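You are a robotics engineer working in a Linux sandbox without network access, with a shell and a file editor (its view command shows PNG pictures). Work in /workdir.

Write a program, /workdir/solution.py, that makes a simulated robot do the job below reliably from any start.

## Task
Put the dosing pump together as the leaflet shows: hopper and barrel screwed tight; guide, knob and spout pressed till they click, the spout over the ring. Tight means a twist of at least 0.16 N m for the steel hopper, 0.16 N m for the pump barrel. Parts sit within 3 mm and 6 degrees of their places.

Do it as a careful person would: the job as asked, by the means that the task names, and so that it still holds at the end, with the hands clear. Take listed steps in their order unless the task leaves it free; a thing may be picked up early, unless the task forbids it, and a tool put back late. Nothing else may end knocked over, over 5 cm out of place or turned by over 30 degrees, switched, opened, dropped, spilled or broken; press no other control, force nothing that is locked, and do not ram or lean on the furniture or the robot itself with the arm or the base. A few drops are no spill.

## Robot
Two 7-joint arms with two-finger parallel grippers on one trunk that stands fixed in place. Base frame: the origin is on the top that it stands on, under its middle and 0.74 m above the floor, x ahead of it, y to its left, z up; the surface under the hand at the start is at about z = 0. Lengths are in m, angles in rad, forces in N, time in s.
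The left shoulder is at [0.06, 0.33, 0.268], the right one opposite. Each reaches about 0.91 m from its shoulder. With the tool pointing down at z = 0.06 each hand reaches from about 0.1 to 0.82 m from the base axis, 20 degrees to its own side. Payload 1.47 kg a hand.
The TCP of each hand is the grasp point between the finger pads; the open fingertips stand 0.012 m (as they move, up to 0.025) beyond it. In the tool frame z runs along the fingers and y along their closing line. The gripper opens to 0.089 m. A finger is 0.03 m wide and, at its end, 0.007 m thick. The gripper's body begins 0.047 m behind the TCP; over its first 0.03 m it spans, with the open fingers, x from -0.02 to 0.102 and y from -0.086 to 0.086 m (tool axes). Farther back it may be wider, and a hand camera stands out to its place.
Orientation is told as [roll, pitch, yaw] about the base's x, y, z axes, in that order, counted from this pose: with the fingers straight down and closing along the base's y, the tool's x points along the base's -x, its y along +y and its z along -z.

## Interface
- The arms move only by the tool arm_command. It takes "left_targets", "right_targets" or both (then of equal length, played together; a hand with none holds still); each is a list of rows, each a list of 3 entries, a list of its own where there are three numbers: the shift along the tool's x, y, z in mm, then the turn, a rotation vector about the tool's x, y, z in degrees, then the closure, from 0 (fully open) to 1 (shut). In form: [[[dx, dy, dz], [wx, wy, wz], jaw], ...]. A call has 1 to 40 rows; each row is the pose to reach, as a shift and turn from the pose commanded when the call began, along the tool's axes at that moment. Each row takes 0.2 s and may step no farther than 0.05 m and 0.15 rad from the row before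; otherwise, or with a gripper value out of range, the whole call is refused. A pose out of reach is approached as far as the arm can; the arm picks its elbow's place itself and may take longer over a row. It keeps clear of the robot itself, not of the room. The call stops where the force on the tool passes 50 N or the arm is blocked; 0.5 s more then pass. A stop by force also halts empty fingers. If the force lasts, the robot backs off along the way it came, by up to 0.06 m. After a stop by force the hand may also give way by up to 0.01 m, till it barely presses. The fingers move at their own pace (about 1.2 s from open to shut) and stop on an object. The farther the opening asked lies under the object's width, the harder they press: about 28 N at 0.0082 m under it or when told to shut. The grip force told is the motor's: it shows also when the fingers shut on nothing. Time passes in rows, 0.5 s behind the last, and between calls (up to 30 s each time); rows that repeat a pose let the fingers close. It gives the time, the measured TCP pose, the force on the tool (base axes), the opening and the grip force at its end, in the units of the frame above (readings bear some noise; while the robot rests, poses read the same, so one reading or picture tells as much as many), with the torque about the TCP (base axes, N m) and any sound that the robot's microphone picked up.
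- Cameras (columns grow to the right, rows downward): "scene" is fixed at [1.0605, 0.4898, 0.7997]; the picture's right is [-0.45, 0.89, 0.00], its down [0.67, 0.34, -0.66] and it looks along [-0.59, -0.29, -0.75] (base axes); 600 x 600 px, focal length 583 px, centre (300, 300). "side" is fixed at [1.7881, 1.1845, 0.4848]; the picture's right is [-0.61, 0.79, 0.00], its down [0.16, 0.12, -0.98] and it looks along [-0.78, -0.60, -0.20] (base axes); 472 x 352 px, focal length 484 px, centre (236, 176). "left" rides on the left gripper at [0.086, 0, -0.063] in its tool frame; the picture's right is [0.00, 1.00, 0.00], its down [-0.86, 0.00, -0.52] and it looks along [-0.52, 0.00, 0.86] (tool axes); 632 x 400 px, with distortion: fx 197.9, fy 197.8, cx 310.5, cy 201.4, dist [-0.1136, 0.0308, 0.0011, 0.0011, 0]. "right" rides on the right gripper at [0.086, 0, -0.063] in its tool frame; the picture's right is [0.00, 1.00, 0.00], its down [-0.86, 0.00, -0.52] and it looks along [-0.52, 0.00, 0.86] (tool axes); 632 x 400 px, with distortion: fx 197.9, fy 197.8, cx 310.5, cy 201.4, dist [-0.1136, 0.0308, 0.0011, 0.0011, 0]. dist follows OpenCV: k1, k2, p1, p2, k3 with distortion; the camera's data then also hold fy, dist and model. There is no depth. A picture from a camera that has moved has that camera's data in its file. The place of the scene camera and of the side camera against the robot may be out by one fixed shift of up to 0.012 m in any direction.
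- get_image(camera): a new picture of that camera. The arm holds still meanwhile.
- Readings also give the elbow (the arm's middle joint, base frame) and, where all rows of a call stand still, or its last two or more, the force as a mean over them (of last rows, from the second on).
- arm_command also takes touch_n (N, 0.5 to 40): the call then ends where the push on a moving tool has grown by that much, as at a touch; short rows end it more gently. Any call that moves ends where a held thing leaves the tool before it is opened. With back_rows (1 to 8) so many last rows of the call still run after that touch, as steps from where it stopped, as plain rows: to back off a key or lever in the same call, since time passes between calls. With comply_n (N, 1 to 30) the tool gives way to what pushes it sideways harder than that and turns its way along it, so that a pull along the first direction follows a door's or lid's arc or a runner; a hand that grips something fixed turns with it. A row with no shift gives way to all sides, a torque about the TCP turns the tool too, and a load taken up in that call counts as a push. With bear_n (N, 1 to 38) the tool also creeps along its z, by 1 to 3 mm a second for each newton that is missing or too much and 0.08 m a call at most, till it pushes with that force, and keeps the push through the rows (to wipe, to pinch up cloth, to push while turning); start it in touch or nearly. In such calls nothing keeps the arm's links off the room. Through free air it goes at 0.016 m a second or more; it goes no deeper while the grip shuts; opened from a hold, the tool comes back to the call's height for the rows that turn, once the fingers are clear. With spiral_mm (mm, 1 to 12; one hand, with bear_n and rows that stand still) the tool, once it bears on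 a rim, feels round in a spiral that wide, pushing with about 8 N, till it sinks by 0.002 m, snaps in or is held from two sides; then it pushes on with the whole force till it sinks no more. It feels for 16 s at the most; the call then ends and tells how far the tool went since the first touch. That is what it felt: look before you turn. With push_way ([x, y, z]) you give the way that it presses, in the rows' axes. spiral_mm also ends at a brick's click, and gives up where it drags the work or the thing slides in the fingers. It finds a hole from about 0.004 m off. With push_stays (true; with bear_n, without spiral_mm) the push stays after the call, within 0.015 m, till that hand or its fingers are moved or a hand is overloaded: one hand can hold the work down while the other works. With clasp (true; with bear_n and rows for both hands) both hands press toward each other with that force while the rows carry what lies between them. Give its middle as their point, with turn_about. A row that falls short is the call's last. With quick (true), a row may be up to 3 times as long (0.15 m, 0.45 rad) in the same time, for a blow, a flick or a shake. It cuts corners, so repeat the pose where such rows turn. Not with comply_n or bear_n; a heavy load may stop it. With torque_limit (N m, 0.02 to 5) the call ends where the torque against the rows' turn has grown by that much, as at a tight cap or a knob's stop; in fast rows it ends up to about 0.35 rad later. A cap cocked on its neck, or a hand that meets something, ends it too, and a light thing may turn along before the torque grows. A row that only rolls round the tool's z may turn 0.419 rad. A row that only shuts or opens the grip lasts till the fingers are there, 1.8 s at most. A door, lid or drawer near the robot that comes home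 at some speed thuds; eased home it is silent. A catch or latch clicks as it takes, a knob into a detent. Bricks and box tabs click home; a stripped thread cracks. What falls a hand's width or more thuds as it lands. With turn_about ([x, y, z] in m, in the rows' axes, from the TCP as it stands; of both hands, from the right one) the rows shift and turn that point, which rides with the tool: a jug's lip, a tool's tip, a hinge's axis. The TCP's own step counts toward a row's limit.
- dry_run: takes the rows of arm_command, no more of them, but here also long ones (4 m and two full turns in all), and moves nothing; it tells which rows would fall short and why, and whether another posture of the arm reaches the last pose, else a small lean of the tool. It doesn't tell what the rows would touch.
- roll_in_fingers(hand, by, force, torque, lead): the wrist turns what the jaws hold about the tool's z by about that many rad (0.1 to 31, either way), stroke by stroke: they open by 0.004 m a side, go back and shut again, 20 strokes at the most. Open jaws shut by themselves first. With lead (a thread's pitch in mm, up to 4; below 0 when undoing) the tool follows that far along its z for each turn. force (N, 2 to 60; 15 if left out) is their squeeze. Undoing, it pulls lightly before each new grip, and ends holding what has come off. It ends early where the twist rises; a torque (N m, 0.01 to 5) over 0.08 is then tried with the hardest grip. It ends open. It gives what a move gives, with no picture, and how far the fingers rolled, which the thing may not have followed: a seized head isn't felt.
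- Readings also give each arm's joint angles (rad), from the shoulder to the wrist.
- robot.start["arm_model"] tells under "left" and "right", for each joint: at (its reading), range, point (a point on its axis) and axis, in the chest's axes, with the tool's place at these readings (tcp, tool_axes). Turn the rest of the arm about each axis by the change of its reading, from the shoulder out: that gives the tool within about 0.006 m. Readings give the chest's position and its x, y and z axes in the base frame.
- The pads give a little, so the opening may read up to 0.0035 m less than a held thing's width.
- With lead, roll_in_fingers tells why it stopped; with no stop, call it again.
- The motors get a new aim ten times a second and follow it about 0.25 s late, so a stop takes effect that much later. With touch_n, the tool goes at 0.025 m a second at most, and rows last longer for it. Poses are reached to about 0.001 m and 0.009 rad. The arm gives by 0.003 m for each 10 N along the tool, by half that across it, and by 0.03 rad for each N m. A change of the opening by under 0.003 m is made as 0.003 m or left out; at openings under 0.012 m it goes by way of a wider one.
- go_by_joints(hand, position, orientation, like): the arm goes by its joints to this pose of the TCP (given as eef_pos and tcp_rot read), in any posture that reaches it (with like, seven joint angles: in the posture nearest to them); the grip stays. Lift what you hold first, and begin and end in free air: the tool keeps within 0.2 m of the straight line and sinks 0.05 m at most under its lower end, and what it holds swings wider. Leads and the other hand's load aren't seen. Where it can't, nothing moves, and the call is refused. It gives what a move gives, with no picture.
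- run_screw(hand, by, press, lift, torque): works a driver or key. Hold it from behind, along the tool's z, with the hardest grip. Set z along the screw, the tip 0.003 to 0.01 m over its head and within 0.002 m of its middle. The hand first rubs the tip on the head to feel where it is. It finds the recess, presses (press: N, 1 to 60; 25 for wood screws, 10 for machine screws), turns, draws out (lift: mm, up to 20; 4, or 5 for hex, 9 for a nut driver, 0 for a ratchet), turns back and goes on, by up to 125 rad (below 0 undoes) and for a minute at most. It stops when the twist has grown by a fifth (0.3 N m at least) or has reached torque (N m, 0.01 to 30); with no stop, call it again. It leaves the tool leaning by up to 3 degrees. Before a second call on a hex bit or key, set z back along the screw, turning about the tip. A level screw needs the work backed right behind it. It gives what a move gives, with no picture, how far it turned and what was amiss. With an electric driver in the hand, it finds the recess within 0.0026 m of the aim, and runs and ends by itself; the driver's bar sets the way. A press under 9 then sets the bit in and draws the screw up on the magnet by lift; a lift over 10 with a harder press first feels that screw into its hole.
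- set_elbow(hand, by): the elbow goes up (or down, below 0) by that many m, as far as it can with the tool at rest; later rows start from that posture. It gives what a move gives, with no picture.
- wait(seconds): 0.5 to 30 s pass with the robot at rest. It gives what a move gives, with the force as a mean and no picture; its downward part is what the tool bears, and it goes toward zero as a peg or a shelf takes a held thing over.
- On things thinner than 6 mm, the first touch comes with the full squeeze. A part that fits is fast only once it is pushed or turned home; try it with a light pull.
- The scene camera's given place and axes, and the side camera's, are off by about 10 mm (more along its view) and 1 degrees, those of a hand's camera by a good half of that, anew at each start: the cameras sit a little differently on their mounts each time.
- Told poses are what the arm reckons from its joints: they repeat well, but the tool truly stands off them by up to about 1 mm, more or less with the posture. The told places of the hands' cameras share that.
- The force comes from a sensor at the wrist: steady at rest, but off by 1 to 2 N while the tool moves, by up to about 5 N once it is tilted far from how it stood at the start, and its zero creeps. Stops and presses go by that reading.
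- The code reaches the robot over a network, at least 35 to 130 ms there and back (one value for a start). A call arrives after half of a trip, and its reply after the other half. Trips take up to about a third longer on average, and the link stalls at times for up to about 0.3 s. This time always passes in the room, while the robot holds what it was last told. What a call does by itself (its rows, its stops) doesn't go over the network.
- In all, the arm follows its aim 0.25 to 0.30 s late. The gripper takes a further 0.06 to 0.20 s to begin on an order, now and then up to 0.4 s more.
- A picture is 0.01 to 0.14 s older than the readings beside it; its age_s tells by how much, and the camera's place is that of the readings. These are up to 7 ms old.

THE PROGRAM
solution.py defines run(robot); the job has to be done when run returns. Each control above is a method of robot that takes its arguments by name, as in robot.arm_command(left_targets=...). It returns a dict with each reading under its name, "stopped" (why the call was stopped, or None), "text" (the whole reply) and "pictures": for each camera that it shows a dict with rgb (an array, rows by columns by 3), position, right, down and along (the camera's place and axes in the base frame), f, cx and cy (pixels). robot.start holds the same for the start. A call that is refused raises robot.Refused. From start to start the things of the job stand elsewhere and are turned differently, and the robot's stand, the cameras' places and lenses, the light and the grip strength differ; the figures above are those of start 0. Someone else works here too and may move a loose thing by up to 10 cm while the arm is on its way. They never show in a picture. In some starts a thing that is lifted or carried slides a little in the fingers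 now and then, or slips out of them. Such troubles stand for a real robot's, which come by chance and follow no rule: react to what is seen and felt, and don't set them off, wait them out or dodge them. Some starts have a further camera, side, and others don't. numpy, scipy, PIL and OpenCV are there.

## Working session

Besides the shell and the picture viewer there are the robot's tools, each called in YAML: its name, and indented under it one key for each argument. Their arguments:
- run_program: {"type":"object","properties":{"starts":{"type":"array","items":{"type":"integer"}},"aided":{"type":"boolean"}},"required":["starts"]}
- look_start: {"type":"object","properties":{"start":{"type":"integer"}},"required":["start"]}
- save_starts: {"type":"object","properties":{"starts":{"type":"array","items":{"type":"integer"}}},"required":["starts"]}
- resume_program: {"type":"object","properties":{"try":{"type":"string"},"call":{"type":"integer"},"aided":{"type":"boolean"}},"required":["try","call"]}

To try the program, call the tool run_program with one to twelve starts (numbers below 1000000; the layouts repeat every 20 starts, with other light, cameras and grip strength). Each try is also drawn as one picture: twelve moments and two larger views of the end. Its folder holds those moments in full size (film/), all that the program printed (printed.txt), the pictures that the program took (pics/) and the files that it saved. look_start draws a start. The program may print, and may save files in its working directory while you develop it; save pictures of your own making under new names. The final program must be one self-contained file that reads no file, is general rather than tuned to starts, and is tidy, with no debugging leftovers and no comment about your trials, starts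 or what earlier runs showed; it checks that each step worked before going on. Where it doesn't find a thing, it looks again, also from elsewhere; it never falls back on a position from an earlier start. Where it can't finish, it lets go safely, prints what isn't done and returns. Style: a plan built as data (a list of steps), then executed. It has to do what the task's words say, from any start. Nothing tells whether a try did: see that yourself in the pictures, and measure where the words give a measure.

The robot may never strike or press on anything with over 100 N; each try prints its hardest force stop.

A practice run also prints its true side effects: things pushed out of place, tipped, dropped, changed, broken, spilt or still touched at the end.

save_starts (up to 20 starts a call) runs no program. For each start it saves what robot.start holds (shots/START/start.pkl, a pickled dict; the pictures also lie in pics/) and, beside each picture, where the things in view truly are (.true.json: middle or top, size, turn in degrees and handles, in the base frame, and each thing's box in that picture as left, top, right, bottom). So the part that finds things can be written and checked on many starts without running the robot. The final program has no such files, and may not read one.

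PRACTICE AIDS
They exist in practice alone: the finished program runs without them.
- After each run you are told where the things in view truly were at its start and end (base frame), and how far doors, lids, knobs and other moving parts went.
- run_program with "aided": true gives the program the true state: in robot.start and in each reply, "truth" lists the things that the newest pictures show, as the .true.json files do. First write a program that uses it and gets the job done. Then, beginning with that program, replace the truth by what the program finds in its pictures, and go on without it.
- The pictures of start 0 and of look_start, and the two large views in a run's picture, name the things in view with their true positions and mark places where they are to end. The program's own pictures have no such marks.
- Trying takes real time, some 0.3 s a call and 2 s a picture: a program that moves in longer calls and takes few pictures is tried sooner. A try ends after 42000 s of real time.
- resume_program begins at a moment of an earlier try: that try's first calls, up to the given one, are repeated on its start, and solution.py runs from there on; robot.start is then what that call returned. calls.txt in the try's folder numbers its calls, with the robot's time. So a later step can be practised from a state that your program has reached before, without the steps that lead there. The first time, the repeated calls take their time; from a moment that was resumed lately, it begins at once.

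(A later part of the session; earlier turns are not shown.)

```bash
cd /workdir; cat src/b_sight.py
```

```text
# Shapes: the lines along which a picture of a thing shows edges. Their measures are in mm.

def unit(vectors):
    return vectors / np.linalg.norm(vectors, axis=-1, keepdims=True)


def path(corners, radius=0.0, spacing=2.0):
    """Samples along a polyline: point, tangent, radius. With a radius, the two flanks of a rod."""
    corners = np.array(corners, float)
    run = np.append(0, np.cumsum(np.linalg.norm(np.diff(corners, axis=0), axis=1)))
    count = int(np.ceil(run[-1] / spacing))
    at = (np.arange(count) + 0.5) * run[-1] / count
    points = np.stack([np.interp(at, run, column) for column in corners.T], axis=1)
    tangents = unit(np.diff(corners, axis=0))[np.searchsorted(run, at) - 1]
    return np.vstack([np.c_[points, tangents, np.full(count, flank)] for flank in {-radius, radius}])


def circle(radius, z, x=0.0, y=0.0):
    count = int(np.clip(2 * PI * radius / 1.5, 24, 72))
    angles = np.arange(count) * 2 * PI / count
    cos, sin, zero = np.cos(angles), np.sin(angles), np.zeros(count)
    return np.c_[x + radius * cos, y + radius * sin, zero + z, -sin, cos, zero, zero]


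def wall(radius, low, high, x=0.0, y=0.0):
    return path([(x, y, low), (x, y, high)], radius)


def drum(radius, low, high, x=0.0, y=0.0):
    return [circle(radius, low, x, y), wall(radius, low, high, x, y), circle(radius, high, x, y)]


def oblong(left, right, front, back, z, corner=1.0):
    sides = [[(left + corner, y, z), (right - corner, y, z)] for y in (front, back)]
    sides += [[(x, front + corner, z), (x, back - corner, z)] for x in (left, right)]
    return [path(side, spacing=3.0) for side in sides]


@dataclass
class Shape:
    lines: list              # of samples
    drums: list              # the solid, as upright cylinders (radius, low, high, x, y) ...
    boxes: tuple = ()        # ... and boxes (left, right, front, back, high)
    glass: tuple = ()        # cylinders that hide nothing
    paint: str = ""          # the colour that it shows ...
    painted: tuple = (0, 0)  # ... on a circle (radius, z)

    def __post_init__(self):
        samples = np.vstack(self.lines)
        self.points, self.tangents, self.radii = samples[:, :3] / 1000, samples[:, 3:6], samples[:, 6:] / 1000
        self.spots = circle(*self.painted)[::4, :3] / 1000
        self.drums, self.glass = ([(*cylinder, 0, 0)[:5] for cylinder in kind] for kind in (self.drums, self.glass))

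    @property
    def top(self):
        return max(cylinder[2] for cylinder in self.drums + self.glass) / 1000

    def shifted(self, shift):
        x, y, z = 1000 * np.array(shift)
        drums, glass = ([np.add(cylinder, (0, z, z, x, y)) for cylinder in kind] for kind in (self.drums, self.glass))
        boxes = tuple(np.add(box, (x, x, y, y, z)) for box in self.boxes)
        return Shape([line + [x, y, z, 0, 0, 0, 0] for line in self.lines], drums, boxes, glass)

    def beside(self, other):
        """The shape with another one in the way."""
        return replace(self, drums=self.drums + other.drums, boxes=self.boxes + other.boxes, glass=self.glass + other.glass)

    def __add__(self, other):
        return replace(self.beside(other), lines=self.lines + other.lines)

    def holds(self, points):
        x, y, z = np.moveaxis(1000 * points, -1, 0)
        inside = np.zeros(x.shape, bool)
        for radius, low, high, at_x, at_y in self.drums:
            inside |= (np.hypot(x - at_x, y - at_y) < radius - 0.2) & (z > low) & (z < high - 0.2)
        for left, right, front, back, high in self.boxes:
            inside |= (x > left + 0.2) & (x < right - 0.2) & (y > front + 0.2) & (y < back - 0.2) & (z < high - 0.2)
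        return inside

    def solids(self, place):
        """The corners of its cylinders."""
        return [place.world(np.vstack([circle(radius, z, x, y)[:, :3] for z in (low, high)]) / 1000)
                for radius, low, high, x, y in self.drums + self.glass]

    def posts(self, place):
        """The upright cylinders that enclose it: top x, y, z and radius."""
        tops = [(x, y, high, radius) for radius, _, high, x, y in self.drums + self.glass]
        for left, right, front, back, high in self.boxes:
            half = (back - front) / 2
            tops += [(x, front + half, high, half + 4) for x in np.linspace(left + half - 2, right - half + 2, 5)]
        tops = np.array(tops) / 1000
        return np.c_[place.world(tops[:, :3]), tops[:, 3]]

    def outline(self, eye):
        """The edge points that are seen from a place in the shape's frame, and their tangents."""
        across = eye - self.points
        across -= self.tangents * np.sum(across * self.tangents, axis=1, keepdims=True)
        ratio = np.clip(self.radii / np.linalg.norm(across, axis=1, keepdims=True), -1, 1)
        across = unit(across)
        points = self.points + self.radii * (ratio * across + np.sqrt(1 - ratio ** 2) * np.cross(self.tangents, across))
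        probes = points[:, None] + unit(eye - points)[:, None] * PROBES[:, None]
        seen = ~self.holds(probes).any(axis=1)
        return points[seen], self.tangents[seen]


PROBES = np.append(np.geomspace(0.001, 0.025, 12), np.arange(0.032, 0.18, 0.009))
BASE = Shape(
    [*oblong(-99.2, 99.2, -54.2, 54.2, 7, 9), *oblong(-88, 88, -4, 44, 77.8), circle(5, 77.8, 66, 20),
     circle(14, 78.8, -62, 20), circle(14.1, 90, -62, 20), circle(10.2, 89.6, -62, 20),
     circle(16.6, 78.8, 8, 20), circle(16.6, 90, 8, 20), circle(13.3, 89.6, 8, 20)],
    [(14, 78, 89.6, -62, 20), (16.5, 78, 89.6, 8, 20)], boxes=((-88, 88, -4, 44, 77.8), (-99, 99, -54, 54, 7)))
BOSS = Shape([circle(16.6, 78.8), circle(16.6, 90), circle(13.3, 89.6)], [(16.5, 78, 89.6)], paint="pale", painted=(21, 78))
COLLAR = Shape([*drum(9.2, 15.2, 34.3), wall(3.1, 35, 47)], [(9.2, 15.2, 34.3)], paint="pale", painted=(15, 14.5))
SHAPES = {
    "inlet valve": Shape([circle(9.1, 1.2), circle(9.1, 4), wall(9.1, 1, 8), wall(6.6, 11, 27), circle(6.5, 27.8)],
                         [(9, 1.2, 4), (8.5, 4, 8), (6.5, 8, 27.5)], paint="pale", painted=(3, 26)),
    "steel hopper": Shape([circle(29.6, 98), circle(26.9, 97.8), wall(29.3, 51, 98)],
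                          [(29.3, 51, 97.8), (20, 0, 51)], paint="dark", painted=(15, 98)),
    "hopper lid": Shape([circle(30.2, 9.8), wall(9.1, 12, 26), circle(6.9, 28), circle(9.1, 26.5)],
                        [(30, 0, 9.8), (9, 9.8, 26.5)], paint="blue", painted=(22, 10)),
    "pump barrel": Shape([circle(22.3, 18.5), circle(12.5, 18.5), wall(15.9, 20, 75), circle(16, 75), circle(12.5, 75)],
                         [(22, 0, 18.5)], glass=[(16, 18.5, 75)], paint="pale", painted=(19, 18)),
    "pump piston": Shape([circle(12, 12.6), wall(4.8, 13, 103), circle(5, 103.3)],
                         [(12, 0, 12.6), (4.8, 12.6, 103.3)], paint="pale", painted=(10, 12)),
    "rod guide": Shape([*drum(19.5, 0.2, 14.9), circle(5.1, 14.9)], [(19.5, 0, 14.9)], paint="blue", painted=(13, 15)),
    "piston knob": Shape([*drum(14.7, 11, 20.8), circle(12, 24.2), circle(10.5, 0.4)],
                         [(10, 0, 11), (14.7, 11, 20.8), (12, 20.8, 24.2)], paint="dark", painted=(13, 22.5)),
    "filling spout": Shape([path([(0, -8, 50.7), (0, -44, 50.7), (0, -49.7, 48.5), (0, -52, 43), (0, -52, 21)], 3.1),
                            *drum(9.2, 15.2, 34.3)], [(9.2, 15.2, 34.3)],
                           glass=[(4, 21 if y < -50 else 46, 54, 0, y) for y in range(0, -53, -13)]),
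}
# The parts as they stand in their trays, two of them in a holder.
LOOSE_SHAPES = {
    **SHAPES,
    "pump piston": SHAPES["pump piston"] + Shape([circle(17.3, 7.7)], [(17, 0, 7.7)]),
    "filling spout": SHAPES["filling spout"] + Shape(oblong(-22, 22, -18.4, 18.4, 14.5), [], glass=[(28, -20, 14.5)]),
}


@dataclass
class Body:
    """A round part that has fallen: how it rests, what it shows then, and how the fingers can take it."""
    profile: list  # its corners (radius, z), from the foot up
    rings: list    # the circles (radius, z) that show on it
    paint: str
    waist: float   # the z at which the fingers take it
    rests: tuple   # its leans on the way from upside down to upright

    def __post_init__(self):
        self.radii, self.heights = np.array(self.profile).T / 1000
        slices = [(1000 * self.radius((z + 1) / 1000), z, z + 2) for z in np.arange(0, self.profile[-1][1] - 1, 2)]
        drums = [(min(one, other), low, high) for (one, low), (other, high) in zip(self.profile, self.profile[1:]) if high > low]
        self.shape = Shape([circle(*ring) for ring in self.rings] + [wall(*piece) for piece in slices], drums,
                           paint=self.paint, painted=(700 * self.radius(self.waist / 1000), self.waist))

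    def radius(self, z):
        return np.interp(z, self.heights, self.radii)

    def over_floor(self, z, lean):
        """How high a point of its axis lies when it rests at a lean."""
        return np.max(self.radii * np.sin(lean) + (z - self.heights) * np.cos(lean))

    def stances(self, lean, count):
        """Its places on a tray's floor at so many headings, with its middle over the origin."""
        middle = self.heights[-1] / 2
        hubs = [standing((TRAY_FLOOR + self.over_floor(middle, lean)) * UP, yaw, lean)
                for yaw in np.arange(count) * 2 * PI / count]
        return [replace(hub, foot=hub.world(-middle * UP)) for hub in hubs]

    def grips(self, lean, rest, tilts):
        """The grips that take it at a lean and set it down at a rest, with the hand off the floor both times."""
        waist, length = self.waist / 1000, self.heights[-1]
        ways = [(2 * self.radius(waist), waist, side * PI / 2) for side in (1, -1)]
        if max(abs(lean - PI / 2), abs(rest - PI / 2)) < 0.2 and length < 0.077:
            ways += [(length, length / 2, facing) for facing in (0.0, PI)]
        grips = []
        for width, pad, facing in ways:
            room = np.array([self.over_floor(pad, lean), self.over_floor(pad, rest) + 0.005 * (rest > 0)]) - 0.0015
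            depth = min(0.015, room.min() / 1.42)
            for tilt, aside in product(tilts, {0.015 - depth, depth - 0.015}):
                both = tilt + np.array([0, rest - lean]) * np.sin(facing)
                lowest = depth * np.cos(both) + 0.015 * np.abs(np.sin(both)) - aside * np.sin(both)
                if TILTS[0] <= both[1] <= TILTS[-1] and np.all(lowest < room):
                    opening = min(width + 0.016, FULL_OPENING)
                    grips.append(Grip(width, opening, pad, depth, tilt - lean * np.sin(facing), facing, aside, rest))
        return grips


BODIES = {
    "inlet valve": Body([(9.1, 0.7), (9.1, 7.5), (6.7, 11), (6.7, 28)], [(9, 0.7), (6.5, 28)], "pale", 22, (1.69, 0.0)),
    "steel hopper": Body([(20, 0), (20, 18), (14, 18), (29.4, 51), (29.4, 98)],
                         [(14, 0), (20, 0), (20, 18), (29.4, 51), (29.4, 98), (26.9, 98)], "grey", 70, (1.45, 0.0)),
    "hopper lid": Body([(26.5, 0), (26.5, 5), (30.2, 5), (30.2, 9.8), (9.1, 9.8), (9.1, 27.5)],
                       [(26.5, 0), (26.5, 5), (30.2, 5), (30.2, 9.8)], "blue", 7.4, (PI, 1.42, 0.0)),
    "pump barrel": Body([(22.2, 0), (22.2, 18.5), (15.9, 18.5), (15.9, 75)],
                        [(16.6, 0), (22.2, 0), (22.2, 18.5), (15.9, 75)], "", 46, (1.68, 0.0)),
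    "pump piston": Body([(12.2, 0), (12.2, 12.6), (4.8, 12.6), (4.8, 103.3)],
                        [(12.2, 0), (12.2, 12.6), (4.8, 103.3)], "grey", 46, (1.67, 0.0)),
    "rod guide": Body([(19.5, 0), (19.5, 15)], [(19.5, 0), (16.3, 0), (19.5, 15)], "blue", 7.5, (PI, PI / 2, 0.0)),
    "piston knob": Body([(10.3, 0), (10.3, 11), (14.7, 11), (14.7, 21), (12, 24.2)],
                        [(5, 0), (10.3, 0), (14.7, 11), (14.7, 21), (12, 24.2)], "dark", 16, (PI, 1.42, 0.0)),
}


# Pictures

def ramp(values, low, high):
    return np.clip((values - low) / (high - low), 0, 1)


class View:
    """A picture of the hand camera, prepared for finding edges and colours in it."""

    def __init__(self, picture):
        self.rgb = picture["rgb"]
        self.place = np.array(picture["position"], float)
        self.axes = np.array([picture["right"], picture["down"], picture["along"]], float).T
        self.lens = np.array([[picture["f"], 0, picture["cx"]], [0, picture["fy"], picture["cy"]], [0, 0, 1]])
        self.distortion = np.array(picture["dist"], float)
        self.clear = np.pad(np.ones(np.subtract(self.rgb.shape[:2], 8), np.uint8), 4)

        fine = cv2.resize(self.rgb.astype(np.float32) / 255, None, fx=2, fy=2, interpolation=cv2.INTER_CUBIC)
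        fine = cv2.GaussianBlur(fine, (0, 0), 1.0)
        slope = cv2.Sobel(fine, -1, 1, 0, scale=0.25) + 1j * cv2.Sobel(fine, -1, 0, 1, scale=0.25)
        light = cv2.GaussianBlur(fine.mean(axis=2), (0, 0), 6) + 0.15
        edges = (slope ** 2).mean(axis=2) / light ** 2  # doubled angles: dark to bright counts like bright to dark
        self.edges = np.dstack([edges.real, edges.imag]).astype(np.float32)
        rough = cv2.resize(self.edges / (np.abs(edges) + 0.05 ** 2)[..., None], None, fx=0.5, fy=0.5, interpolation=cv2.INTER_AREA)
        self.rough = cv2.GaussianBlur(rough, (0, 0), 0.7).view(np.complex64)[..., 0]

        red, green, blue = np.moveaxis(cv2.GaussianBlur(self.rgb.astype(np.float32), (0, 0), 1.0) + 10, -1, 0)
        grey = ramp((np.maximum(green, blue) - red) / np.maximum(red, 70), 0.35, 0.17)
        self.paints = {"blue": ramp(blue / green, 1.15, 1.4), "pale": grey * ramp(green, 50, 80),
                       "dark": grey * ramp(green, 160, 100), "grey": grey}

    def camera(self, mount):
        """The camera's place and axes, given how it sits off its told place: a shift and a turn."""
        return self.place + self.axes @ mount[:3], self.axes @ turn(*mount[3:])

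    def pixels(self, points, mount):
        """Where points show, as column + 1j * row."""
        place, axes = self.camera(mount)
        local = (points - place) @ axes
        flat = (local[..., 0] + 1j * local[..., 1]) / np.maximum(local[..., 2], 1e-4)
        k1, k2, p1, p2, _ = self.distortion
        square = flat.real ** 2 + flat.imag ** 2
        flat = flat * (1 + square * (k1 + k2 * square) + 2 * (p2 * flat.real + p1 * flat.imag)) + (p2 + 1j * p1) * square
        return flat.real * self.lens[0, 0] + self.lens[0, 2] + 1j * (flat.imag * self.lens[1, 1] + self.lens[1, 2])

    def cells(self, pixels):
        rows, columns = self.clear.shape
        return np.clip(pixels.imag + 0.5, 0, rows - 1).astype(int), np.clip(pixels.real + 0.5, 0, columns - 1).astype(int)

    def without(self, solids, mount):
        """The view less what is hidden by convex solids, each given by its corners."""
        view = copy(self)
        view.clear = self.clear.copy()
        for corners in solids:
            pixels = self.pixels(corners, mount)
            hull = cv2.convexHull(np.clip(np.c_[pixels.real, pixels.imag], -3000, 3000).round().astype(np.int32))
            cv2.fillConvexPoly(view.clear, hull, 0)
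            cv2.polylines(view.clear, [hull], True, 0, 3)
        return view

    def outline(self, shape, place, mount):
        """A shape's visible edge points in its own frame, their pixels and the normals there."""
        points, tangents = shape.outline(place.local(self.camera(mount)[0]))
        pixels = self.pixels(place.world(points), mount)
        ahead = self.pixels(place.world(points + 1e-4 * tangents), mount) - pixels
        return points, pixels, 1j * ahead / np.maximum(np.abs(ahead), 1e-9)

    def nearest_edges(self, pixels, normals, reach):
        """How far along each normal the likeliest edge lies, and how clear it is."""
        steps = np.arange(-np.ceil(2 * reach) - 1, np.ceil(2 * reach) + 2) / 2
        at = (2 * (pixels[:, None] + normals[:, None] * steps) + 0.5 + 0.5j).astype(np.complex64)
        edges = cv2.remap(self.edges, at.real.copy(), at.imag.copy(), cv2.INTER_LINEAR).view(np.complex64)[..., 0]
        strength = np.sqrt(np.maximum((edges * normals[:, None].conj() ** 2).real, 0))
        before, here, after = strength[:, :-2], strength[:, 1:-1], strength[:, 2:]
        peaks = (here > before) & (here >= after)
        best = np.arange(len(pixels)), np.argmax(peaks * here * np.exp(-2 * (steps[1:-1] / reach) ** 2), axis=1)
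        between = (after - before)[best] / np.maximum(2 * here - before - after, 1e-6)[best]
        clearness = peaks[best] * here[best] ** 2 / (here[best] ** 2 + 0.04 ** 2)
        return steps[1:-1][best[1]] + np.clip(between, -1, 1) / 4, clearness


def adjust(sightings, spread, reaches=(4, 3, 2.5, 2, 1.5, 1.5, 1.5)):
    """Fits parameters, zero at first and about as large as spread, so that outlines fall on edges.

    sightings(parameters) lists (view, shape, place, mount). Gives the parameters and the share of the
    outlines that lies on edges."""
    spread = np.array(spread)
    x = np.zeros(len(spread))
    for reach in reaches:
        nudged = [sightings(spread * (x + 0.01 * step)) for step in np.eye(len(x))]
        slopes, offsets, clearness = [np.zeros((0, len(x)))], [[]], [[]]
        for index, (view, shape, place, mount) in enumerate(sightings(spread * x)):
            points, pixels, normals = view.outline(shape, place, mount)
            seen = view.clear[view.cells(pixels)] > 0
            if seen.sum() > 5:
                points, pixels, normals = points[seen], pixels[seen], normals[seen]
                moved = np.array([view.pixels(other[index][2].world(points), other[index][3]) for other in nudged])
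                slopes.append(100 * ((moved - pixels) * normals.conj()).real.T)
                for found, values in zip((offsets, clearness), view.nearest_edges(pixels, normals, reach)):
                    found.append(values)
        slopes, offsets, clearness = (np.concatenate(values) for values in (slopes, offsets, clearness))
        step = np.zeros(len(x))
        for _ in range(4):
            weights = clearness / (1 + ((offsets - slopes @ step) / (0.4 * reach)) ** 2)
            information = slopes.T @ (slopes * weights[:, None]) + np.eye(len(x))
            step = np.linalg.solve(information, slopes.T @ (weights * offsets) - x)
        x += step
    share = np.sum(clearness * np.exp(-0.5 * (offsets / 0.7) ** 2)) / (len(offsets) + 10)
    return spread * x, share


def colouring(shape, place, views, mount):
    """How well a shape shows its colour at a place, from 0 to 1."""
    if not shape.paint:
        return 1.0
    spots = [(view, view.cells(view.pixels(place.world(shape.spots), mount))) for view in views]
    shown = sum(np.sum(view.paints[shape.paint][cells] * view.clear[cells]) for view, cells in spots)
    return ramp((shown + 1) / (sum(view.clear[cells].sum() for view, cells in spots) + 1), 0.0, 0.5)


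def likeness(shape, place, shifts, views, mount):
    """For each shift of a place: how much the pictures look like the shape standing there, from 0 to 1."""
    edges, colours, counts = np.zeros((3, len(shifts)))
    for view in views:
        if np.linalg.norm(view.place - place.foot) > SIGHT:
            continue
        points, _, normals = view.outline(shape, place, mount)
        sparse = slice(None, None, max(1, len(points) // 60))
        cells = view.cells(view.pixels(place.world(points[sparse]) + shifts[:, None], mount))
        seen = view.clear[cells].mean(axis=1)
        weight = ramp(seen, 0.4, 0.8) / np.linalg.norm(view.place - place.foot)
        along = np.maximum((view.rough[cells] * normals[sparse].conj() ** 2).real, 0)
        edges += weight * (along * view.clear[cells]).mean(axis=1) / np.maximum(seen, 0.01)
        cells = view.cells(view.pixels(place.world(shape.spots) + shifts[:, None], mount))
        colours += weight * (view.paints[shape.paint][cells].mean(axis=1) if shape.paint else 1)
        counts += weight
    return edges * colours / (counts + 0.5) ** 2


def search(shape, stances, area, taken, views, mount, count=3):
    """The likeliest places of a shape, in one of its stances, within an area and off the posts of other things."""
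    tile = np.stack(np.meshgrid(*[np.arange(-0.0225, 0.023, 0.003)] * 2, [0.0]), axis=-1).reshape(-1, 3)
    tiles = list(product(*(np.arange(area[axis], area[axis + 2], 0.048) + 0.024 for axis in (0, 1))))
    spots = np.concatenate([middle + tile[:, :2] for middle in tiles])
    scores = np.array([np.concatenate([likeness(shape, stance.moved(*middle), tile, views, mount) for middle in tiles])
                       for stance in stances])
    for *middle, _, radius in taken:
        scores[:, np.linalg.norm(spots - middle, axis=1) < radius + 0.005] = 0
    found = []
    for _ in range(count):
        stance, spot = np.unravel_index(scores.argmax(), scores.shape)
        found.append(stances[stance].moved(*spots[spot]))
        scores[:, np.linalg.norm(spots - spots[spot], axis=1) < 0.012] = 0
    return found


def mount_from_features(views):
    """How the camera sits on the hand, from features of the room that two pictures share."""
    sift = cv2.SIFT_create(contrastThreshold=0.015)
    rays, looks = [], []
    for view in views:
        mask = cv2.erode(view.clear, np.ones((15, 15), np.uint8))
        points, look = sift.detectAndCompute(cv2.cvtColor(view.rgb, cv2.COLOR_RGB2GRAY), mask)
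        pixels = np.array([point.pt for point in points]).reshape(-1, 1, 2) - 0.25
        flat = cv2.undistortPointsIter(pixels, view.lens, view.distortion, None, None, (3, 50, 1e-9))[:, 0]
        rays.append(np.c_[flat, np.ones(len(flat))])
        looks.append(look)
    pairs = [(i, j, rays[i][first.queryIdx], rays[j][first.trainIdx])
             for i in range(len(views)) for j in range(i) if np.linalg.norm(views[i].place - views[j].place) > 0.03
             for first, second in cv2.BFMatcher().knnMatch(looks[i], looks[j], k=2)
             if first.distance < 0.7 * second.distance]
    one, other, one_ray, other_ray = map(np.array, zip(*pairs))

    def misses(mount):
        places, axes = map(np.array, zip(*(view.camera(mount) for view in views)))
        a, b = np.einsum("nij,nj->ni", axes[one], one_ray), np.einsum("nij,nj->ni", axes[other], other_ray)
        between = places[one] - places[other]
        scale = np.hypot(np.linalg.norm(np.cross(a, between), axis=1), np.linalg.norm(np.cross(b, between), axis=1))
        return views[0].lens[0, 0] * np.sum(np.cross(a, b) * between, axis=1) / scale

    mount = np.zeros(6)
    for limit in (12, 5, 2, 1):
        good = np.abs(misses(mount)) < limit
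        mount = least_squares(lambda m: np.append(misses(m)[good], 0.1 * m / MOUNT_SPREAD), mount, loss="cauchy",
                              f_scale=limit / 3, x_scale=MOUNT_SPREAD).x
    return mount
```

```bash
cd /workdir; cat src/c_arm.py src/b_zeyes.py
```

```text
def azimuth(point):
    return np.arctan2(point[1] - SHOULDER[1], point[0] - SHOULDER[0])


def easy_yaw(point):
    """The yaw at which the wrist is in the middle of its range, the camera facing outward."""
    return azimuth(point) - PI


def fingertip(width):
    """How far the fingertips stand beyond the TCP at this opening."""
    return np.sqrt(0.055 ** 2 - (width / 2 - 0.009) ** 2) - 0.030


@dataclass(frozen=True)
class Pose:
    """A pose of the TCP. A tilt leans the wrist away from the camera's side."""
    place: np.ndarray
    yaw: float
    tilt: float

    @property
    def axes(self):
        return turn(0, 0, self.yaw) @ turn(0, self.tilt, 0) @ TOOL_DOWN

    @staticmethod
    def putting(tool_point, target, yaw, tilt):
        """The pose that brings a point of the tool frame to the target."""
        return Pose(target - Pose(target, yaw, tilt).axes @ tool_point, yaw, tilt)

    def shifted(self, shift):
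        return Pose(self.place + shift, self.yaw, self.tilt)

    def way_to(self, goal, stride, swing):
        count = int(max(1, np.ceil(np.linalg.norm(goal.place - self.place) / stride),
                        np.ceil(np.hypot(goal.yaw - self.yaw, goal.tilt - self.tilt) / swing)))
        return [Pose(self.place + (goal.place - self.place) * s, self.yaw + (goal.yaw - self.yaw) * s,
                     self.tilt + (goal.tilt - self.tilt) * s) for s in np.arange(1, count + 1) / count]

    @property
    def leeway(self):
        """How far the pose lies within the arm's reach."""
        along = self.axes[:, 2]
        to_shoulder = SHOULDER - (self.place - 0.247 * along)
        depth = to_shoulder @ along
        span = np.hypot(depth, np.linalg.norm(to_shoulder - depth * along) - 0.076)
        return min(span - 0.16, 0.646 - span, PI + 0.1 - abs(self.yaw - easy_yaw(self.place)))

    def raised(self, z):
        """The highest pose straight above, up to a height, that the arm reaches."""
        rises = np.arange(z - self.place[2], 0.0, -0.005)
        return next((pose for pose in (self.shifted(rise * UP) for rise in rises) if pose.leeway > 0.002), self)

    def drawn_in(self):
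        """The nearest pose on the level line through the shoulder that the arm reaches with ease."""
        outward = level(azimuth(self.place))
        shifts = sorted(np.arange(-0.2, 0.15, 0.005), key=abs)
        return next((pose for pose in (self.shifted(s * outward) for s in shifts) if pose.leeway > 0.017), self)

    def outline(self, opening):
        """Points on the outside of the gripper, its camera and the wrist."""
        tip, half = fingertip(opening), opening / 2
        corners = [(0.015, half + 0.007, tip), (0.015, half + 0.012, tip - 0.030), (0.016, half + 0.030, tip - 0.048),
                   (0.016, half + 0.038, tip - 0.060), (0.025, 0.060, -0.075), (0.040, 0.050, -0.110),
                   (0.045, 0.040, -0.155), (0.050, 0.040, -0.200), (0.050, 0.040, -0.245), (0.050, 0.040, -0.290)]
        points = [(sx * x, sy * y, z) for x, y, z in corners for sx in (-1, 0, 1) for sy in (-1, 1)]
        points += [(x, y, -0.047) for x in (0.065, 0.085, 0.105) for y in (-0.024, 0.0, 0.024)]
        return self.place + np.array(points) @ self.axes.T


class Arm:
    """Drives one arm by absolute poses and keeps its latest readings."""

    def __init__(self, robot, side, reading):
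        self.robot, self.side, self.reading = robot, side, reading
        self.jaw = self.jaw_for(self.width)
        self.snapped = False  # set when a catch is heard
        self.aim = Pose(self.place, self.read("joint angles")[6] + easy_yaw(self.place) if side == "left" else 0.0, 0.0)
        self.resume()

    def read(self, name):
        return np.array(self.reading[f"{self.side}_{name}"])

    @property
    def place(self):
        return self.read("eef_pos")

    @property
    def axes(self):
        return Rotation.from_euler("xyz", self.read("tcp_rot")).as_matrix() @ TOOL_DOWN

    @property
    def force(self):
        return self.read("contact_force")

    @property
    def twist(self):
        return float(self.read("wrist_torque")[2])

    @property
    def width(self):
        return float(self.read("grip_width"))

    @property
    def is_gripping(self):
        return self.jaw == 1

    @staticmethod
    def jaw_for(opening):
        return float(np.clip(1 - opening / FULL_OPENING, 0, 1))

    def resume(self):
        """Takes the measured pose for the commanded one."""
        _, tilt, yaw = self.read("tcp_rot")
        self.aim = Pose(self.place, self.aim.yaw + wrap(yaw - self.aim.yaw), tilt)
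        self.aim_axes = self.axes

    def rows(self, poses):
        into_tool, rows, last = self.aim_axes.T, [], np.zeros(3)
        for pose in poses:
            short = Rotation.from_matrix(into_tool @ pose.axes).as_rotvec(degrees=True)
            long = short * (1 - 360 / max(np.linalg.norm(short), 1e-9))
            last = long if np.linalg.norm(long - last) < np.linalg.norm(short - last) - 90 else short
            rows.append([(1000 * into_tool @ (pose.place - self.aim.place)).tolist(), last.tolist(), self.jaw])
        return rows

    def call(self, control, **arguments):
        try:
            self.reading = control(**arguments)
        except self.robot.Refused as refusal:
            raise Trouble(f"a move was refused ({refusal})") from refusal
        self.snapped |= "snap" in self.reading["text"].partition("heard:")[2]

    def command(self, rows, **options):
        self.call(self.robot.arm_command, **{f"{self.side}_targets": rows}, **options)

    def raise_elbow(self):
        """Swings the elbow up, away from the trunk, while the tool stays where it is."""
        self.call(self.robot.set_elbow, hand=self.side, by=0.3)
        self.resume()

    def picture(self):
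        return self.robot.get_image(camera=self.side)["pictures"][self.side]

    def fingers(self):
        """The corners of the fingers' links."""
        tip, half = fingertip(self.width), self.width / 2
        links = ([(half, tip), (half + 0.007, tip), (half + 0.012, tip - 0.03), (half, tip - 0.035)],
                 [(half, tip - 0.03), (half + 0.013, tip - 0.025), (half + 0.038, tip - 0.04),
                  (half + 0.045, tip - 0.06), (0.07, -0.05), (half, -0.05)],
                 [(0, -0.04), (0.09, -0.04), (0, -0.06), (0.09, -0.06)])
        return [self.place + np.array([(x, side * y, z) for y, z in link for x in (-0.015, 0.015)]) @ self.axes.T
                for link in links for side in (-1, 1)]

    def way(self, goals, stride, swing):
        poses = [self.aim]
        for goal in goals:
            poses += poses[-1].way_to(goal, stride, swing)
        return poses[1:]

    def go(self, *goals, stride=0.04, swing=0.13, dwell=0, **options):
        """Moves through the goals; tells whether it got to the last one."""
        poses = self.way(goals, stride, swing)
        poses += poses[-1:] * dwell
        while poses:
            batch, poses = poses[:22], poses[22:]
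            self.command(self.rows(batch), **options)
            self.aim, self.aim_axes = batch[-1], batch[-1].axes
            off = np.linalg.norm(self.place - self.aim.place) + 0.1 * np.linalg.norm(self.axes - self.aim_axes)
            if self.reading["stopped"] or off > 0.012:
                self.resume()
                return False
        return True

    def must_go(self, *goals, **options):
        if not self.go(*goals, **options):
            raise Trouble(f"the arm stopped short ({self.reading['stopped'] or 'out of reach'})")

    def can_go(self, *goals):
        try:
            reply = self.robot.dry_run(**{f"{self.side}_targets": self.rows(self.way(goals, 0.5, 1.0))})
        except self.robot.Refused:
            return False
        return "every row is in reach" in reply["text"]

    def bring(self, tool_point, target, yaw, tilt, within=0.0005):
        """Sets a point of the tool frame on the target, correcting by the readings."""
        goal = Pose.putting(tool_point, target, yaw, tilt)
        self.must_go(goal, dwell=1)
        for _ in range(4):
            miss = target - (self.place + self.axes @ tool_point)
            if np.linalg.norm(miss * [1, 1, 0.5]) < within and np.linalg.norm(self.axes - goal.axes) < 0.012:
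                break
            self.resume()
            self.must_go(goal, dwell=1)

    def set_opening(self, opening):
        self.jaw = self.jaw_for(opening)
        self.command([[[0, 0, 0], [0, 0, 0], self.jaw]])

    def push_down(self, force):
        self.command([[[0, 0, 0], [0, 0, 0], self.jaw]] * 6, bear_n=force, comply_n=2, push_way=(self.axes.T @ -UP).tolist())
        self.resume()

    def push_on(self, **options):
        """Aims 6 mm deeper than the arm does now."""
        self.command([[(self.axes.T @ UP * -depth).tolist(), [0, 0, 0], self.jaw] for depth in (2, 4, 6)], **options)
        self.resume()

    def relax(self):
        """Ends a push: after a stop by touch the arm holds the pose that it is in."""
        if not self.reading["stopped"]:
            self.push_on(touch_n=2)


@dataclass(frozen=True)
class Thing:
    """A shape and the ways in which it may stand. One that isn't round is found by a round mark on it."""
    shape: Shape
    stances: list
    mark: Shape = None
    marked_at: tuple = (0.0, 0.0, 0.0)


class Eyes:
    """Finds things in the pictures of a hand's camera."""

    def __init__(self, arm):
        self.arm, self.mount = arm, np.zeros(6)

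    def look(self):
        return View(self.arm.picture()).without(self.arm.fingers(), self.mount)

    def fit(self, shape, starts, views, spread=(0.003, 0.003, 0.03), **options):
        """The best of the places that a shape settles in from several starts, and the share of it that is seen there."""
        fits = []
        for start in starts:
            change, share = adjust(lambda x: [(view, shape, start.moved(*x), self.mount) for view in views], spread, **options)
            fits.append((start.moved(*change), share * colouring(shape, start.moved(*change), views, self.mount)))
        return max(fits, key=itemgetter(1))

    def follow(self, shape, place, views):
        """The place of a shape that stands within a few mm of the given one, and the share of it that is seen."""
        views = [view for view in views if np.linalg.norm(view.place - place.foot) < SIGHT]
        near = self.fit(shape, [place], views)
        farther = self.fit(shape, [place.moved(*0.0025 * level(way)[:2]) for way in np.arange(4) * PI / 2], views)
        return farther if farther[1] > near[1] + 0.03 else near

    def rise(self, shape, place, views, rises):
        """How much higher than the given place a shape stands, and the share of it that is seen."""
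        found, share = self.fit(shape, [place.moved(z=z) for z in rises], views, (0.0003, 0.0003, 0.003, 0.004),
                                reaches=(2.5, 2, 1.5, 1.5))
        return found.foot[2] - place.foot[2], share

    def swing(self, shape, place, views):
        """How far a shape is turned from the given place, and the share of it that is seen."""
        found, share = self.fit(shape, [place.moved(yaw=yaw) for yaw in np.arange(-0.3, 0.31, 0.1)], views, (0.0005, 0.0005, 0.1))
        return wrap(found.yaw - place.yaw), share

    def turned_about_mark(self, thing, mark, views):
        """The likeliest place of a thing whose mark is at the given point."""
        places = [standing(mark - turn(0, 0, yaw) @ thing.marked_at, yaw) for yaw in np.arange(-PI, PI, 0.05)]
        return max(places, key=lambda place: likeness(thing.shape, place, np.zeros((1, 3)), views, self.mount)[0])

    def settle(self, shape, place, views):
        """Like follow, for a round part that has come to rest on anything low: its height and lean are open too."""
        views = [view for view in views if np.linalg.norm(view.place - place.foot) < SIGHT]
        starts, spread = [place, place.moved(z=-TRAY_FLOOR)], [0.003, 0.003, 0.05, 0.003]
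        if place.is_lying:
            starts.append(place.moved(*shape.top * place.axes[:2, 2], yaw=PI))
            spread.append(0.06)
        return self.fit(shape, [self.fit(shape, starts, views, spread)[0]], views, spread)

    def find(self, thing, area, views, taken=(), refine=None):
        """The place of a thing within an area, and the share of it that is seen."""
        shape, stances = thing.mark or thing.shape, [stance.moved(z=thing.marked_at[2]) for stance in thing.stances]
        fits = []
        for place in search(shape, stances, area, taken, views, self.mount):
            if thing.mark:
                place = self.turned_about_mark(thing, self.fit(shape, [place], views)[0].foot, views)
            fits.append((refine or self.follow)(thing.shape, place, views))
        return max(fits, key=itemgetter(1))

    def calibrate(self, things, views):
        """Refines the camera's mount together with the places of known shapes."""
        pairs = [(index, view) for index, (_, place) in enumerate(things) for view in views
                 if np.linalg.norm(view.place - place.foot) < SIGHT]
        mount = self.mount

        def sightings(x):
            places = [place.moved(*change) for (_, place), change in zip(things, x[6:].reshape(-1, 3))]
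            return [(view, things[index][0], places[index], mount + x[:6]) for index, view in pairs]

        change, _ = adjust(sightings, [*MOUNT_SPREAD, *(0.003, 0.003, 0.03) * len(things)])
        self.mount = mount + change[:6]
```

```bash
cd /workdir; sed -n 1,300p src/d_task.py
```

```text
@dataclass(frozen=True)
class Hold:
    """How a part sits in the fingers."""
    gripped: np.ndarray  # its foot in the tool frame, as it was gripped
    grip: Grip           # with the tilt at which the part is upright
    slide: float = 0.0   # how far it has slid down since

    @property
    def up(self):
        return Pose(UP, 0.0, self.grip.tilt).axes[2]

    @property
    def foot(self):
        return self.gripped - self.slide * self.up

    @property
    def hang(self):
        return -self.foot @ self.up

    def sagged(self, angle):
        """With the part pivoted about the pads, away from the side that the hand leans to."""
        pivoted = replace(self, grip=replace(self.grip, tilt=self.grip.tilt + angle * np.sign(self.grip.tilt)))
        return replace(pivoted, gripped=self.gripped + self.grip.pad * (self.up - pivoted.up))


def next_feeler(gaps):
    """The untried cell that lies nearest to those where a part sank deepest; gaps holds how high it stayed in each."""
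    weights = np.exp((min(gaps.values()) - np.array(list(gaps.values()))) / 0.0004)
    middle = weights @ np.array(list(gaps)) / weights.sum()
    return min((cell for cell in FEELERS if cell not in gaps), key=lambda cell: np.linalg.norm((cell - middle) * [0.6, 1]))


class Assembly:
    """Carries out the steps of the plan."""

    def __init__(self, arm):
        self.arm, self.eyes = arm, Eyes(arm)
        self.things = {name: Thing(shape, [standing(TRAY_FLOOR * UP)]) for name, shape in LOOSE_SHAPES.items()}
        self.things["filling spout"] = Thing(LOOSE_SHAPES["filling spout"], [standing(SPOUT_HOLDER * UP)], COLLAR)
        self.things[PUMP] = Thing(BASE, [standing(np.zeros(3))], BOSS, (*BARREL_SEAT, 0.0))
        self.places = {}
        self.flat_spots = []  # on the floor of the hopper's tray
        self.surveys = 0
        self.sags = cycle(SAGS)
        self.step = None
        self.hold = None      # of the step's part, while it is carried
        self.seated = False   # whether that part is in its seat
        self.felt = False     # ... was felt going in there
        self.fixed = False    # ... and is screwed tight or clicked home
        self.bad_yaws = []    # yaws at which the hand did not get hold of it

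    # Where things are

    def look(self):
        """A view, and the same with the carried part blanked out."""
        view = self.eyes.look()
        return view, view.without(SHAPES[self.step.part].solids(self.carried()) if self.hold else [], self.eyes.mount)

    def survey(self, area=WORK_AREA):
        """Looks over the work area, each time from other sides, and finds whatever is not in the hand."""
        views = []
        for x, y, z, swivel, tilt in VIEWPOINTS:
            place = np.array([x, y, max(z, self.things[PUMP].shape.top + self.hang() + 0.02)])
            pose = Pose(place, easy_yaw(place) + swivel * (-1) ** self.surveys, tilt).drawn_in()
            self.arm.must_go(pose) if views else self.travel(pose)
            views.append(self.look()[1])
        sought = {name: thing for name, thing in self.things.items()
                  if not ((self.hold or self.seated) and name == self.step.part)}
        if not self.surveys:
            self.eyes.mount = mount_from_features(views)
            for _ in range(2):
                self.places = {name: self.eyes.find(thing, WORK_AREA, views)[0] for name, thing in sought.items()}
                self.eyes.calibrate([(thing.shape, self.places[name]) for name, thing in sought.items()], views)
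            self.flat_spots = np.linspace(self.places["inlet valve"].foot, self.places["steel hopper"].foot, 11)[1:8:2, :2]
        lost = self.step.part if self.surveys and self.step.part in sought.keys() & BODIES.keys() else None
        for name in sought:
            if name != lost:
                self.locate(name, WORK_AREA, views)
        if lost:
            self.locate_fallen(lost, area, views)
        self.surveys += 1

    def locate(self, name, area, views):
        """Updates the place of a thing, or forgets it where the views don't show the thing."""
        thing = self.things[name]
        place, share = self.eyes.follow(thing.shape, self.places.pop(name), views) if name in self.places else (None, 0)
        if share < SURE:
            elsewhere, share_there = self.eyes.find(thing, area, views, self.posts(but=name))
            if share_there > max(share + 0.05, SEEN if len(views) > 1 else PLAIN):
                place, share = elsewhere, share_there
        if share > GLIMPSED:
            self.places[name] = place

    def locate_fallen(self, name, area, views):
        """Looks for a part that may have fallen, in each of the ways in which it comes to rest."""
        body, posts = BODIES[name], self.posts(but=name)
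        guises = [(Thing(shapes[name], body.stances(0.0, 1)), 1.0) for shapes in (LOOSE_SHAPES, SHAPES)]
        for lean in body.rests[:-1]:  # chance favours a shape with many headings, and the hollow of a foot shows faintly
            count, odds = (1, 1.12) if lean == PI else (int(24 + 500 * body.shape.top), 0.9)
            guises.append((Thing(body.shape, body.stances(lean, count)), odds))
        best = GLIMPSED
        self.places.pop(name, None)
        for thing, odds in guises:
            place, share = self.eyes.find(thing, area, views, posts[posts[:, 2] > 0.015], self.eyes.settle)
            if share * odds > best:
                best, self.things[name], self.places[name] = share * odds, thing, place

    def posts(self, but):
        """The upright cylinders that enclose all things but one."""
        return np.vstack([np.zeros((0, 4))] + [self.things[name].shape.posts(place) for name, place in self.places.items()
                                               if name != but])

    def place_of(self, name):
        if name not in self.places:
            self.survey()
        if name not in self.places:
            raise Trouble(f"the {name} is nowhere to be seen")
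        return self.places[name]

    def spot(self, name, views):
        """Updates the place of a thing from near; tells how far that is from where it was thought to be."""
        before = self.places[name]
        self.locate(name, before.surroundings, views[-1:])
        if name not in self.places:
            raise Trouble(f"the {name} is not where it was")
        if len(views) > 1 and np.linalg.norm(self.places[name].foot - before.foot) < 0.004:
            self.places[name] = self.eyes.follow(self.things[name].shape, before, views)[0]
        after = self.places[name]
        return np.linalg.norm(after.foot - before.foot) + 0.05 * np.linalg.norm(after.axes - before.axes)

    def seat(self, z):
        """The place of the step's part on the pump, at a height."""
        base = self.place_of(PUMP)
        return Place(base.world(np.array([*self.step.seat, z])), base.axes)

    def carried(self):
        """The place of the part in the hand."""
        arm, grip = self.arm, self.hold.grip
        return Place(arm.place + arm.axes @ self.hold.foot, arm.axes @ Pose(UP, grip.facing or 0.0, grip.tilt).axes.T)

    def hang(self):
        return max(self.hold.hang, FINGER_REACH) if self.hold else FINGER_REACH

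    # Choosing poses

    def clearance(self, points):
        """The room between some points and everything but the step's part."""
        posts = self.posts(but=self.step.part)
        beside = np.linalg.norm(points[:, None, :2] - posts[:, :2], axis=2) - posts[:, 3]
        off_leaflet = points[:, 1] + LEAFLET_SLOPE * points[:, 2] - LEAFLET_FOOT
        return np.maximum(beside, points[:, 2:] - posts[:, 2]).min(initial=off_leaflet.min())

    def grip_poses(self, grip, place, liked_yaw=None):
        """The poses of a grip on the part at a place that have room to spare, each with its cost; the best one first."""
        middle = easy_yaw(place.foot)
        liked_yaw = middle if liked_yaw is None else liked_yaw
        swivels = np.append(np.linspace(-2.8, 2.8, 29), np.clip(wrap(liked_yaw - middle), -2.8, 2.8))
        found = []
        for swivel in swivels if grip.may_swivel(place) else (-PI, PI):
            pose = grip.pose(place, middle + swivel)
            room = self.clearance(pose.outline(grip.opening))
            leeway = min(pose.leeway, pose.shifted((0.06 if self.step.is_round else 0.03) * UP).leeway)
            if room > 0.002 and leeway > 0:
                strain = 100 * max(0, 0.018 - room) + 60 * max(0, 0.012 - leeway)
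                found.append((strain + 0.3 * abs(wrap(pose.yaw - liked_yaw)) + abs(grip.tilt), pose))
        return sorted(found, key=itemgetter(0))

    def least_cost(self, grips, places):
        """The cost of the best of some grips on the part at the best of some places."""
        return min((cost for grip, place in product(grips, places) for cost, _ in self.grip_poses(grip, place)), default=np.inf)

    def free_places(self, lean):
        """Where the part can be set down at a lean."""
        body = BODIES[self.step.part]
        places = [stance.moved(*spot) for spot, stance in product(self.flat_spots, body.stances(lean, 24))]
        return [place for place in places if self.clearance(np.vstack(body.shape.solids(place))) > 0.006]

    def turning_grips(self, lean):
        """The grips that turn a fallen part on to its next rest, each with the cost of setting it down there."""
        body = BODIES[self.step.part]
        rest = next(rest for rest in body.rests if rest < lean - 0.6)
        places = self.free_places(rest)
        costs = {grip: self.least_cost([grip], places) for grip in body.grips(lean, rest, TILTS)}
        return {grip: cost for grip, cost in costs.items() if cost < np.inf}

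    def seat_poses(self, grip):
        seat = self.seat(self.step.loose)
        narrow = replace(grip, opening=min(grip.opening, grip.width + RELEASE))
        return self.grip_poses(narrow, seat, seat.yaw - PI if self.step.seat == BARREL_SEAT else None)

    def best_in_reach(self, options, onward=lambda choice, pose: []):
        """Of some options (cost, choice, pose), the choice and pose of the cheapest that the arm gets to, and on from."""
        for _, choice, pose in sorted(options, key=itemgetter(0))[:24]:
            if self.arm.can_go(*self.route(self.arm.aim, pose), *onward(choice, pose)):
                return choice, pose
        raise Trouble("the hand has no room or no reach for it")

    def choose_grip(self):
        """A grip for the loose part that also serves where the part goes next, and the pose for it."""
        step = self.step
        at_seat = {grip: self.seat_poses(grip) for grip in step.grips}
        place = self.place_of(step.part)
        if place.lean < 0.6:
            further_costs = {grip: poses[0][0] for grip, poses in at_seat.items() if poses}
        else:
            body = BODIES[step.part]
            rest = min(body.rests, key=lambda rest: abs(rest - place.lean))
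            further_costs = dict.fromkeys(body.grips(place.lean, rest, (-0.4, 0.0, 0.4, 0.8)), 4.0)
            further_costs |= self.turning_grips(place.lean)
        options = [(cost + further + 3 * sum(abs(np.sin(pose.yaw - bad)) < 0.5 for bad in self.bad_yaws), grip, pose)
                   for grip, further in further_costs.items() for cost, pose in self.grip_poses(grip, place)]
        if step.is_round:
            return self.best_in_reach(options)
        return self.best_in_reach(options, lambda grip, pose: self.route(pose, at_seat[grip][0][1], 0.05))

    def choose_seat_grip(self, grips):
        """The best of some grips for the part in its seat, and the pose for it."""
        return self.best_in_reach([(cost, grip, pose) for grip in grips for cost, pose in self.seat_poses(grip)])

    def choose_stroke(self, place, opening):
        """The longest stroke that the hand has room for around a part: its least and its greatest yaw."""
        yaws = easy_yaw(place) + np.arange(-2.8, 2.81, 0.1)
        free = [self.clearance(Pose(place, yaw, 0.0).outline(opening)) > 0.007 for yaw in yaws]
        strokes = [(yaws[i], yaws[j]) for i in range(len(yaws)) for j in range(i + 3, min(i + 17, len(yaws)))
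                   if all(free[i:j + 1])]
        if not strokes:
            raise Trouble("there is no room to turn it")
        return max(strokes, key=lambda stroke: stroke[1] - stroke[0] - 0.05 * abs(np.mean(stroke) - self.arm.aim.yaw))

    # Moving about

    def route(self, start, goal, hang=None):
        """From one pose to another over everything; hang is how far the load reaches under the TCP."""
        hang = hang or self.hang()

        def ascent(pose):
            high = SHOULDER + level(azimuth(pose.place)) * np.clip(np.linalg.norm((pose.place - SHOULDER)[:2]), 0.27, 0.66)
            high = at_height(high, max(pose.place[2], OVER_THE_PUMP + hang))
            return [pose.raised(OVER_LOOSE_PARTS + hang), Pose(high, pose.yaw, pose.tilt * self.step.is_round).drawn_in()]

        return ascent(start) + ascent(goal)[::-1] + [goal]

    def travel(self, goal):
        self.arm.must_go(*self.route(self.arm.aim, goal))

    def go_to_lookout(self, yaw, tilt=0.0):
        """Takes the camera over the seat, high above the pump."""
        place = self.seat(OVER_THE_PUMP + self.hang()).foot + 0.06 * level(yaw)
        self.travel(Pose(place, yaw, tilt * self.step.is_round).drawn_in())

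    def is_over_seat(self):
        return np.linalg.norm((self.arm.place - self.seat(0.0).foot)[:2]) < 0.03 and self.step.is_round

    def go_over_seat(self, grips):
        """Takes the hand over the part in its seat; tells which of the grips is to follow."""
        if self.is_over_seat():
            return grips[0]
        grip, pose = self.choose_seat_grip(grips)
        self.travel(pose.raised(pose.place[2] + 0.05))
        return grip

    def let_go(self):
        """Opens the fingers a little and draws them off the part."""
        arm = self.arm
        if arm.is_gripping:
            arm.set_opening(max(arm.width, self.step.width if self.hold else 0.0) + RELEASE)
        self.hold = None
        arm.resume()
        arm.go(arm.aim.raised(arm.aim.place[2] + 0.05), stride=0.02)

    # Taking a part to its seat

    def pick(self):
        arm, part = self.arm, self.step.part
        for _ in range(3):
            grip, pose = self.choose_grip()
            arm.jaw = arm.jaw_for(grip.opening)
            above = Pose.putting(CAMERA_PLACE, self.places[part].foot, pose.yaw, pose.tilt)
            above = replace(above, place=at_height(above.place, max(0.15, pose.place[2] + 0.06)))
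            self.travel(above if above.leeway > 0.005 and 0 <= pose.tilt < 0.8 else pose.raised(pose.place[2] + 0.08))
            arm.raise_elbow()
            views = [self.eyes.look()]
            if self.spot(part, views) > 0.012:
                continue
            pose = grip.pose(self.places[part], pose.yaw)
            arm.must_go(pose.raised(arm.aim.place[2]), pose.shifted(0.04 * UP))
            views.append(self.eyes.look())
            if self.spot(part, views) < 0.006:
                return self.take(grip, grip.pose(self.places[part], pose.yaw))
        raise Trouble("it does not stay in one place")

    def take(self, grip, pose):
        arm, part = self.arm, self.step.part
        arm.bring(np.zeros(3), pose.place + 0.03 * UP, pose.yaw, pose.tilt)
        unloaded = arm.force[2]
        if not arm.go(arm.aim.shifted(-0.03 * UP), touch_n=6):
            arm.must_go(arm.aim.shifted(0.001 * UP))
        if arm.place[2] - pose.place[2] < grip.depth / 2 + 0.001:
            arm.set_opening(0)
        if not -0.004 < arm.width - grip.width < 0.006:
```

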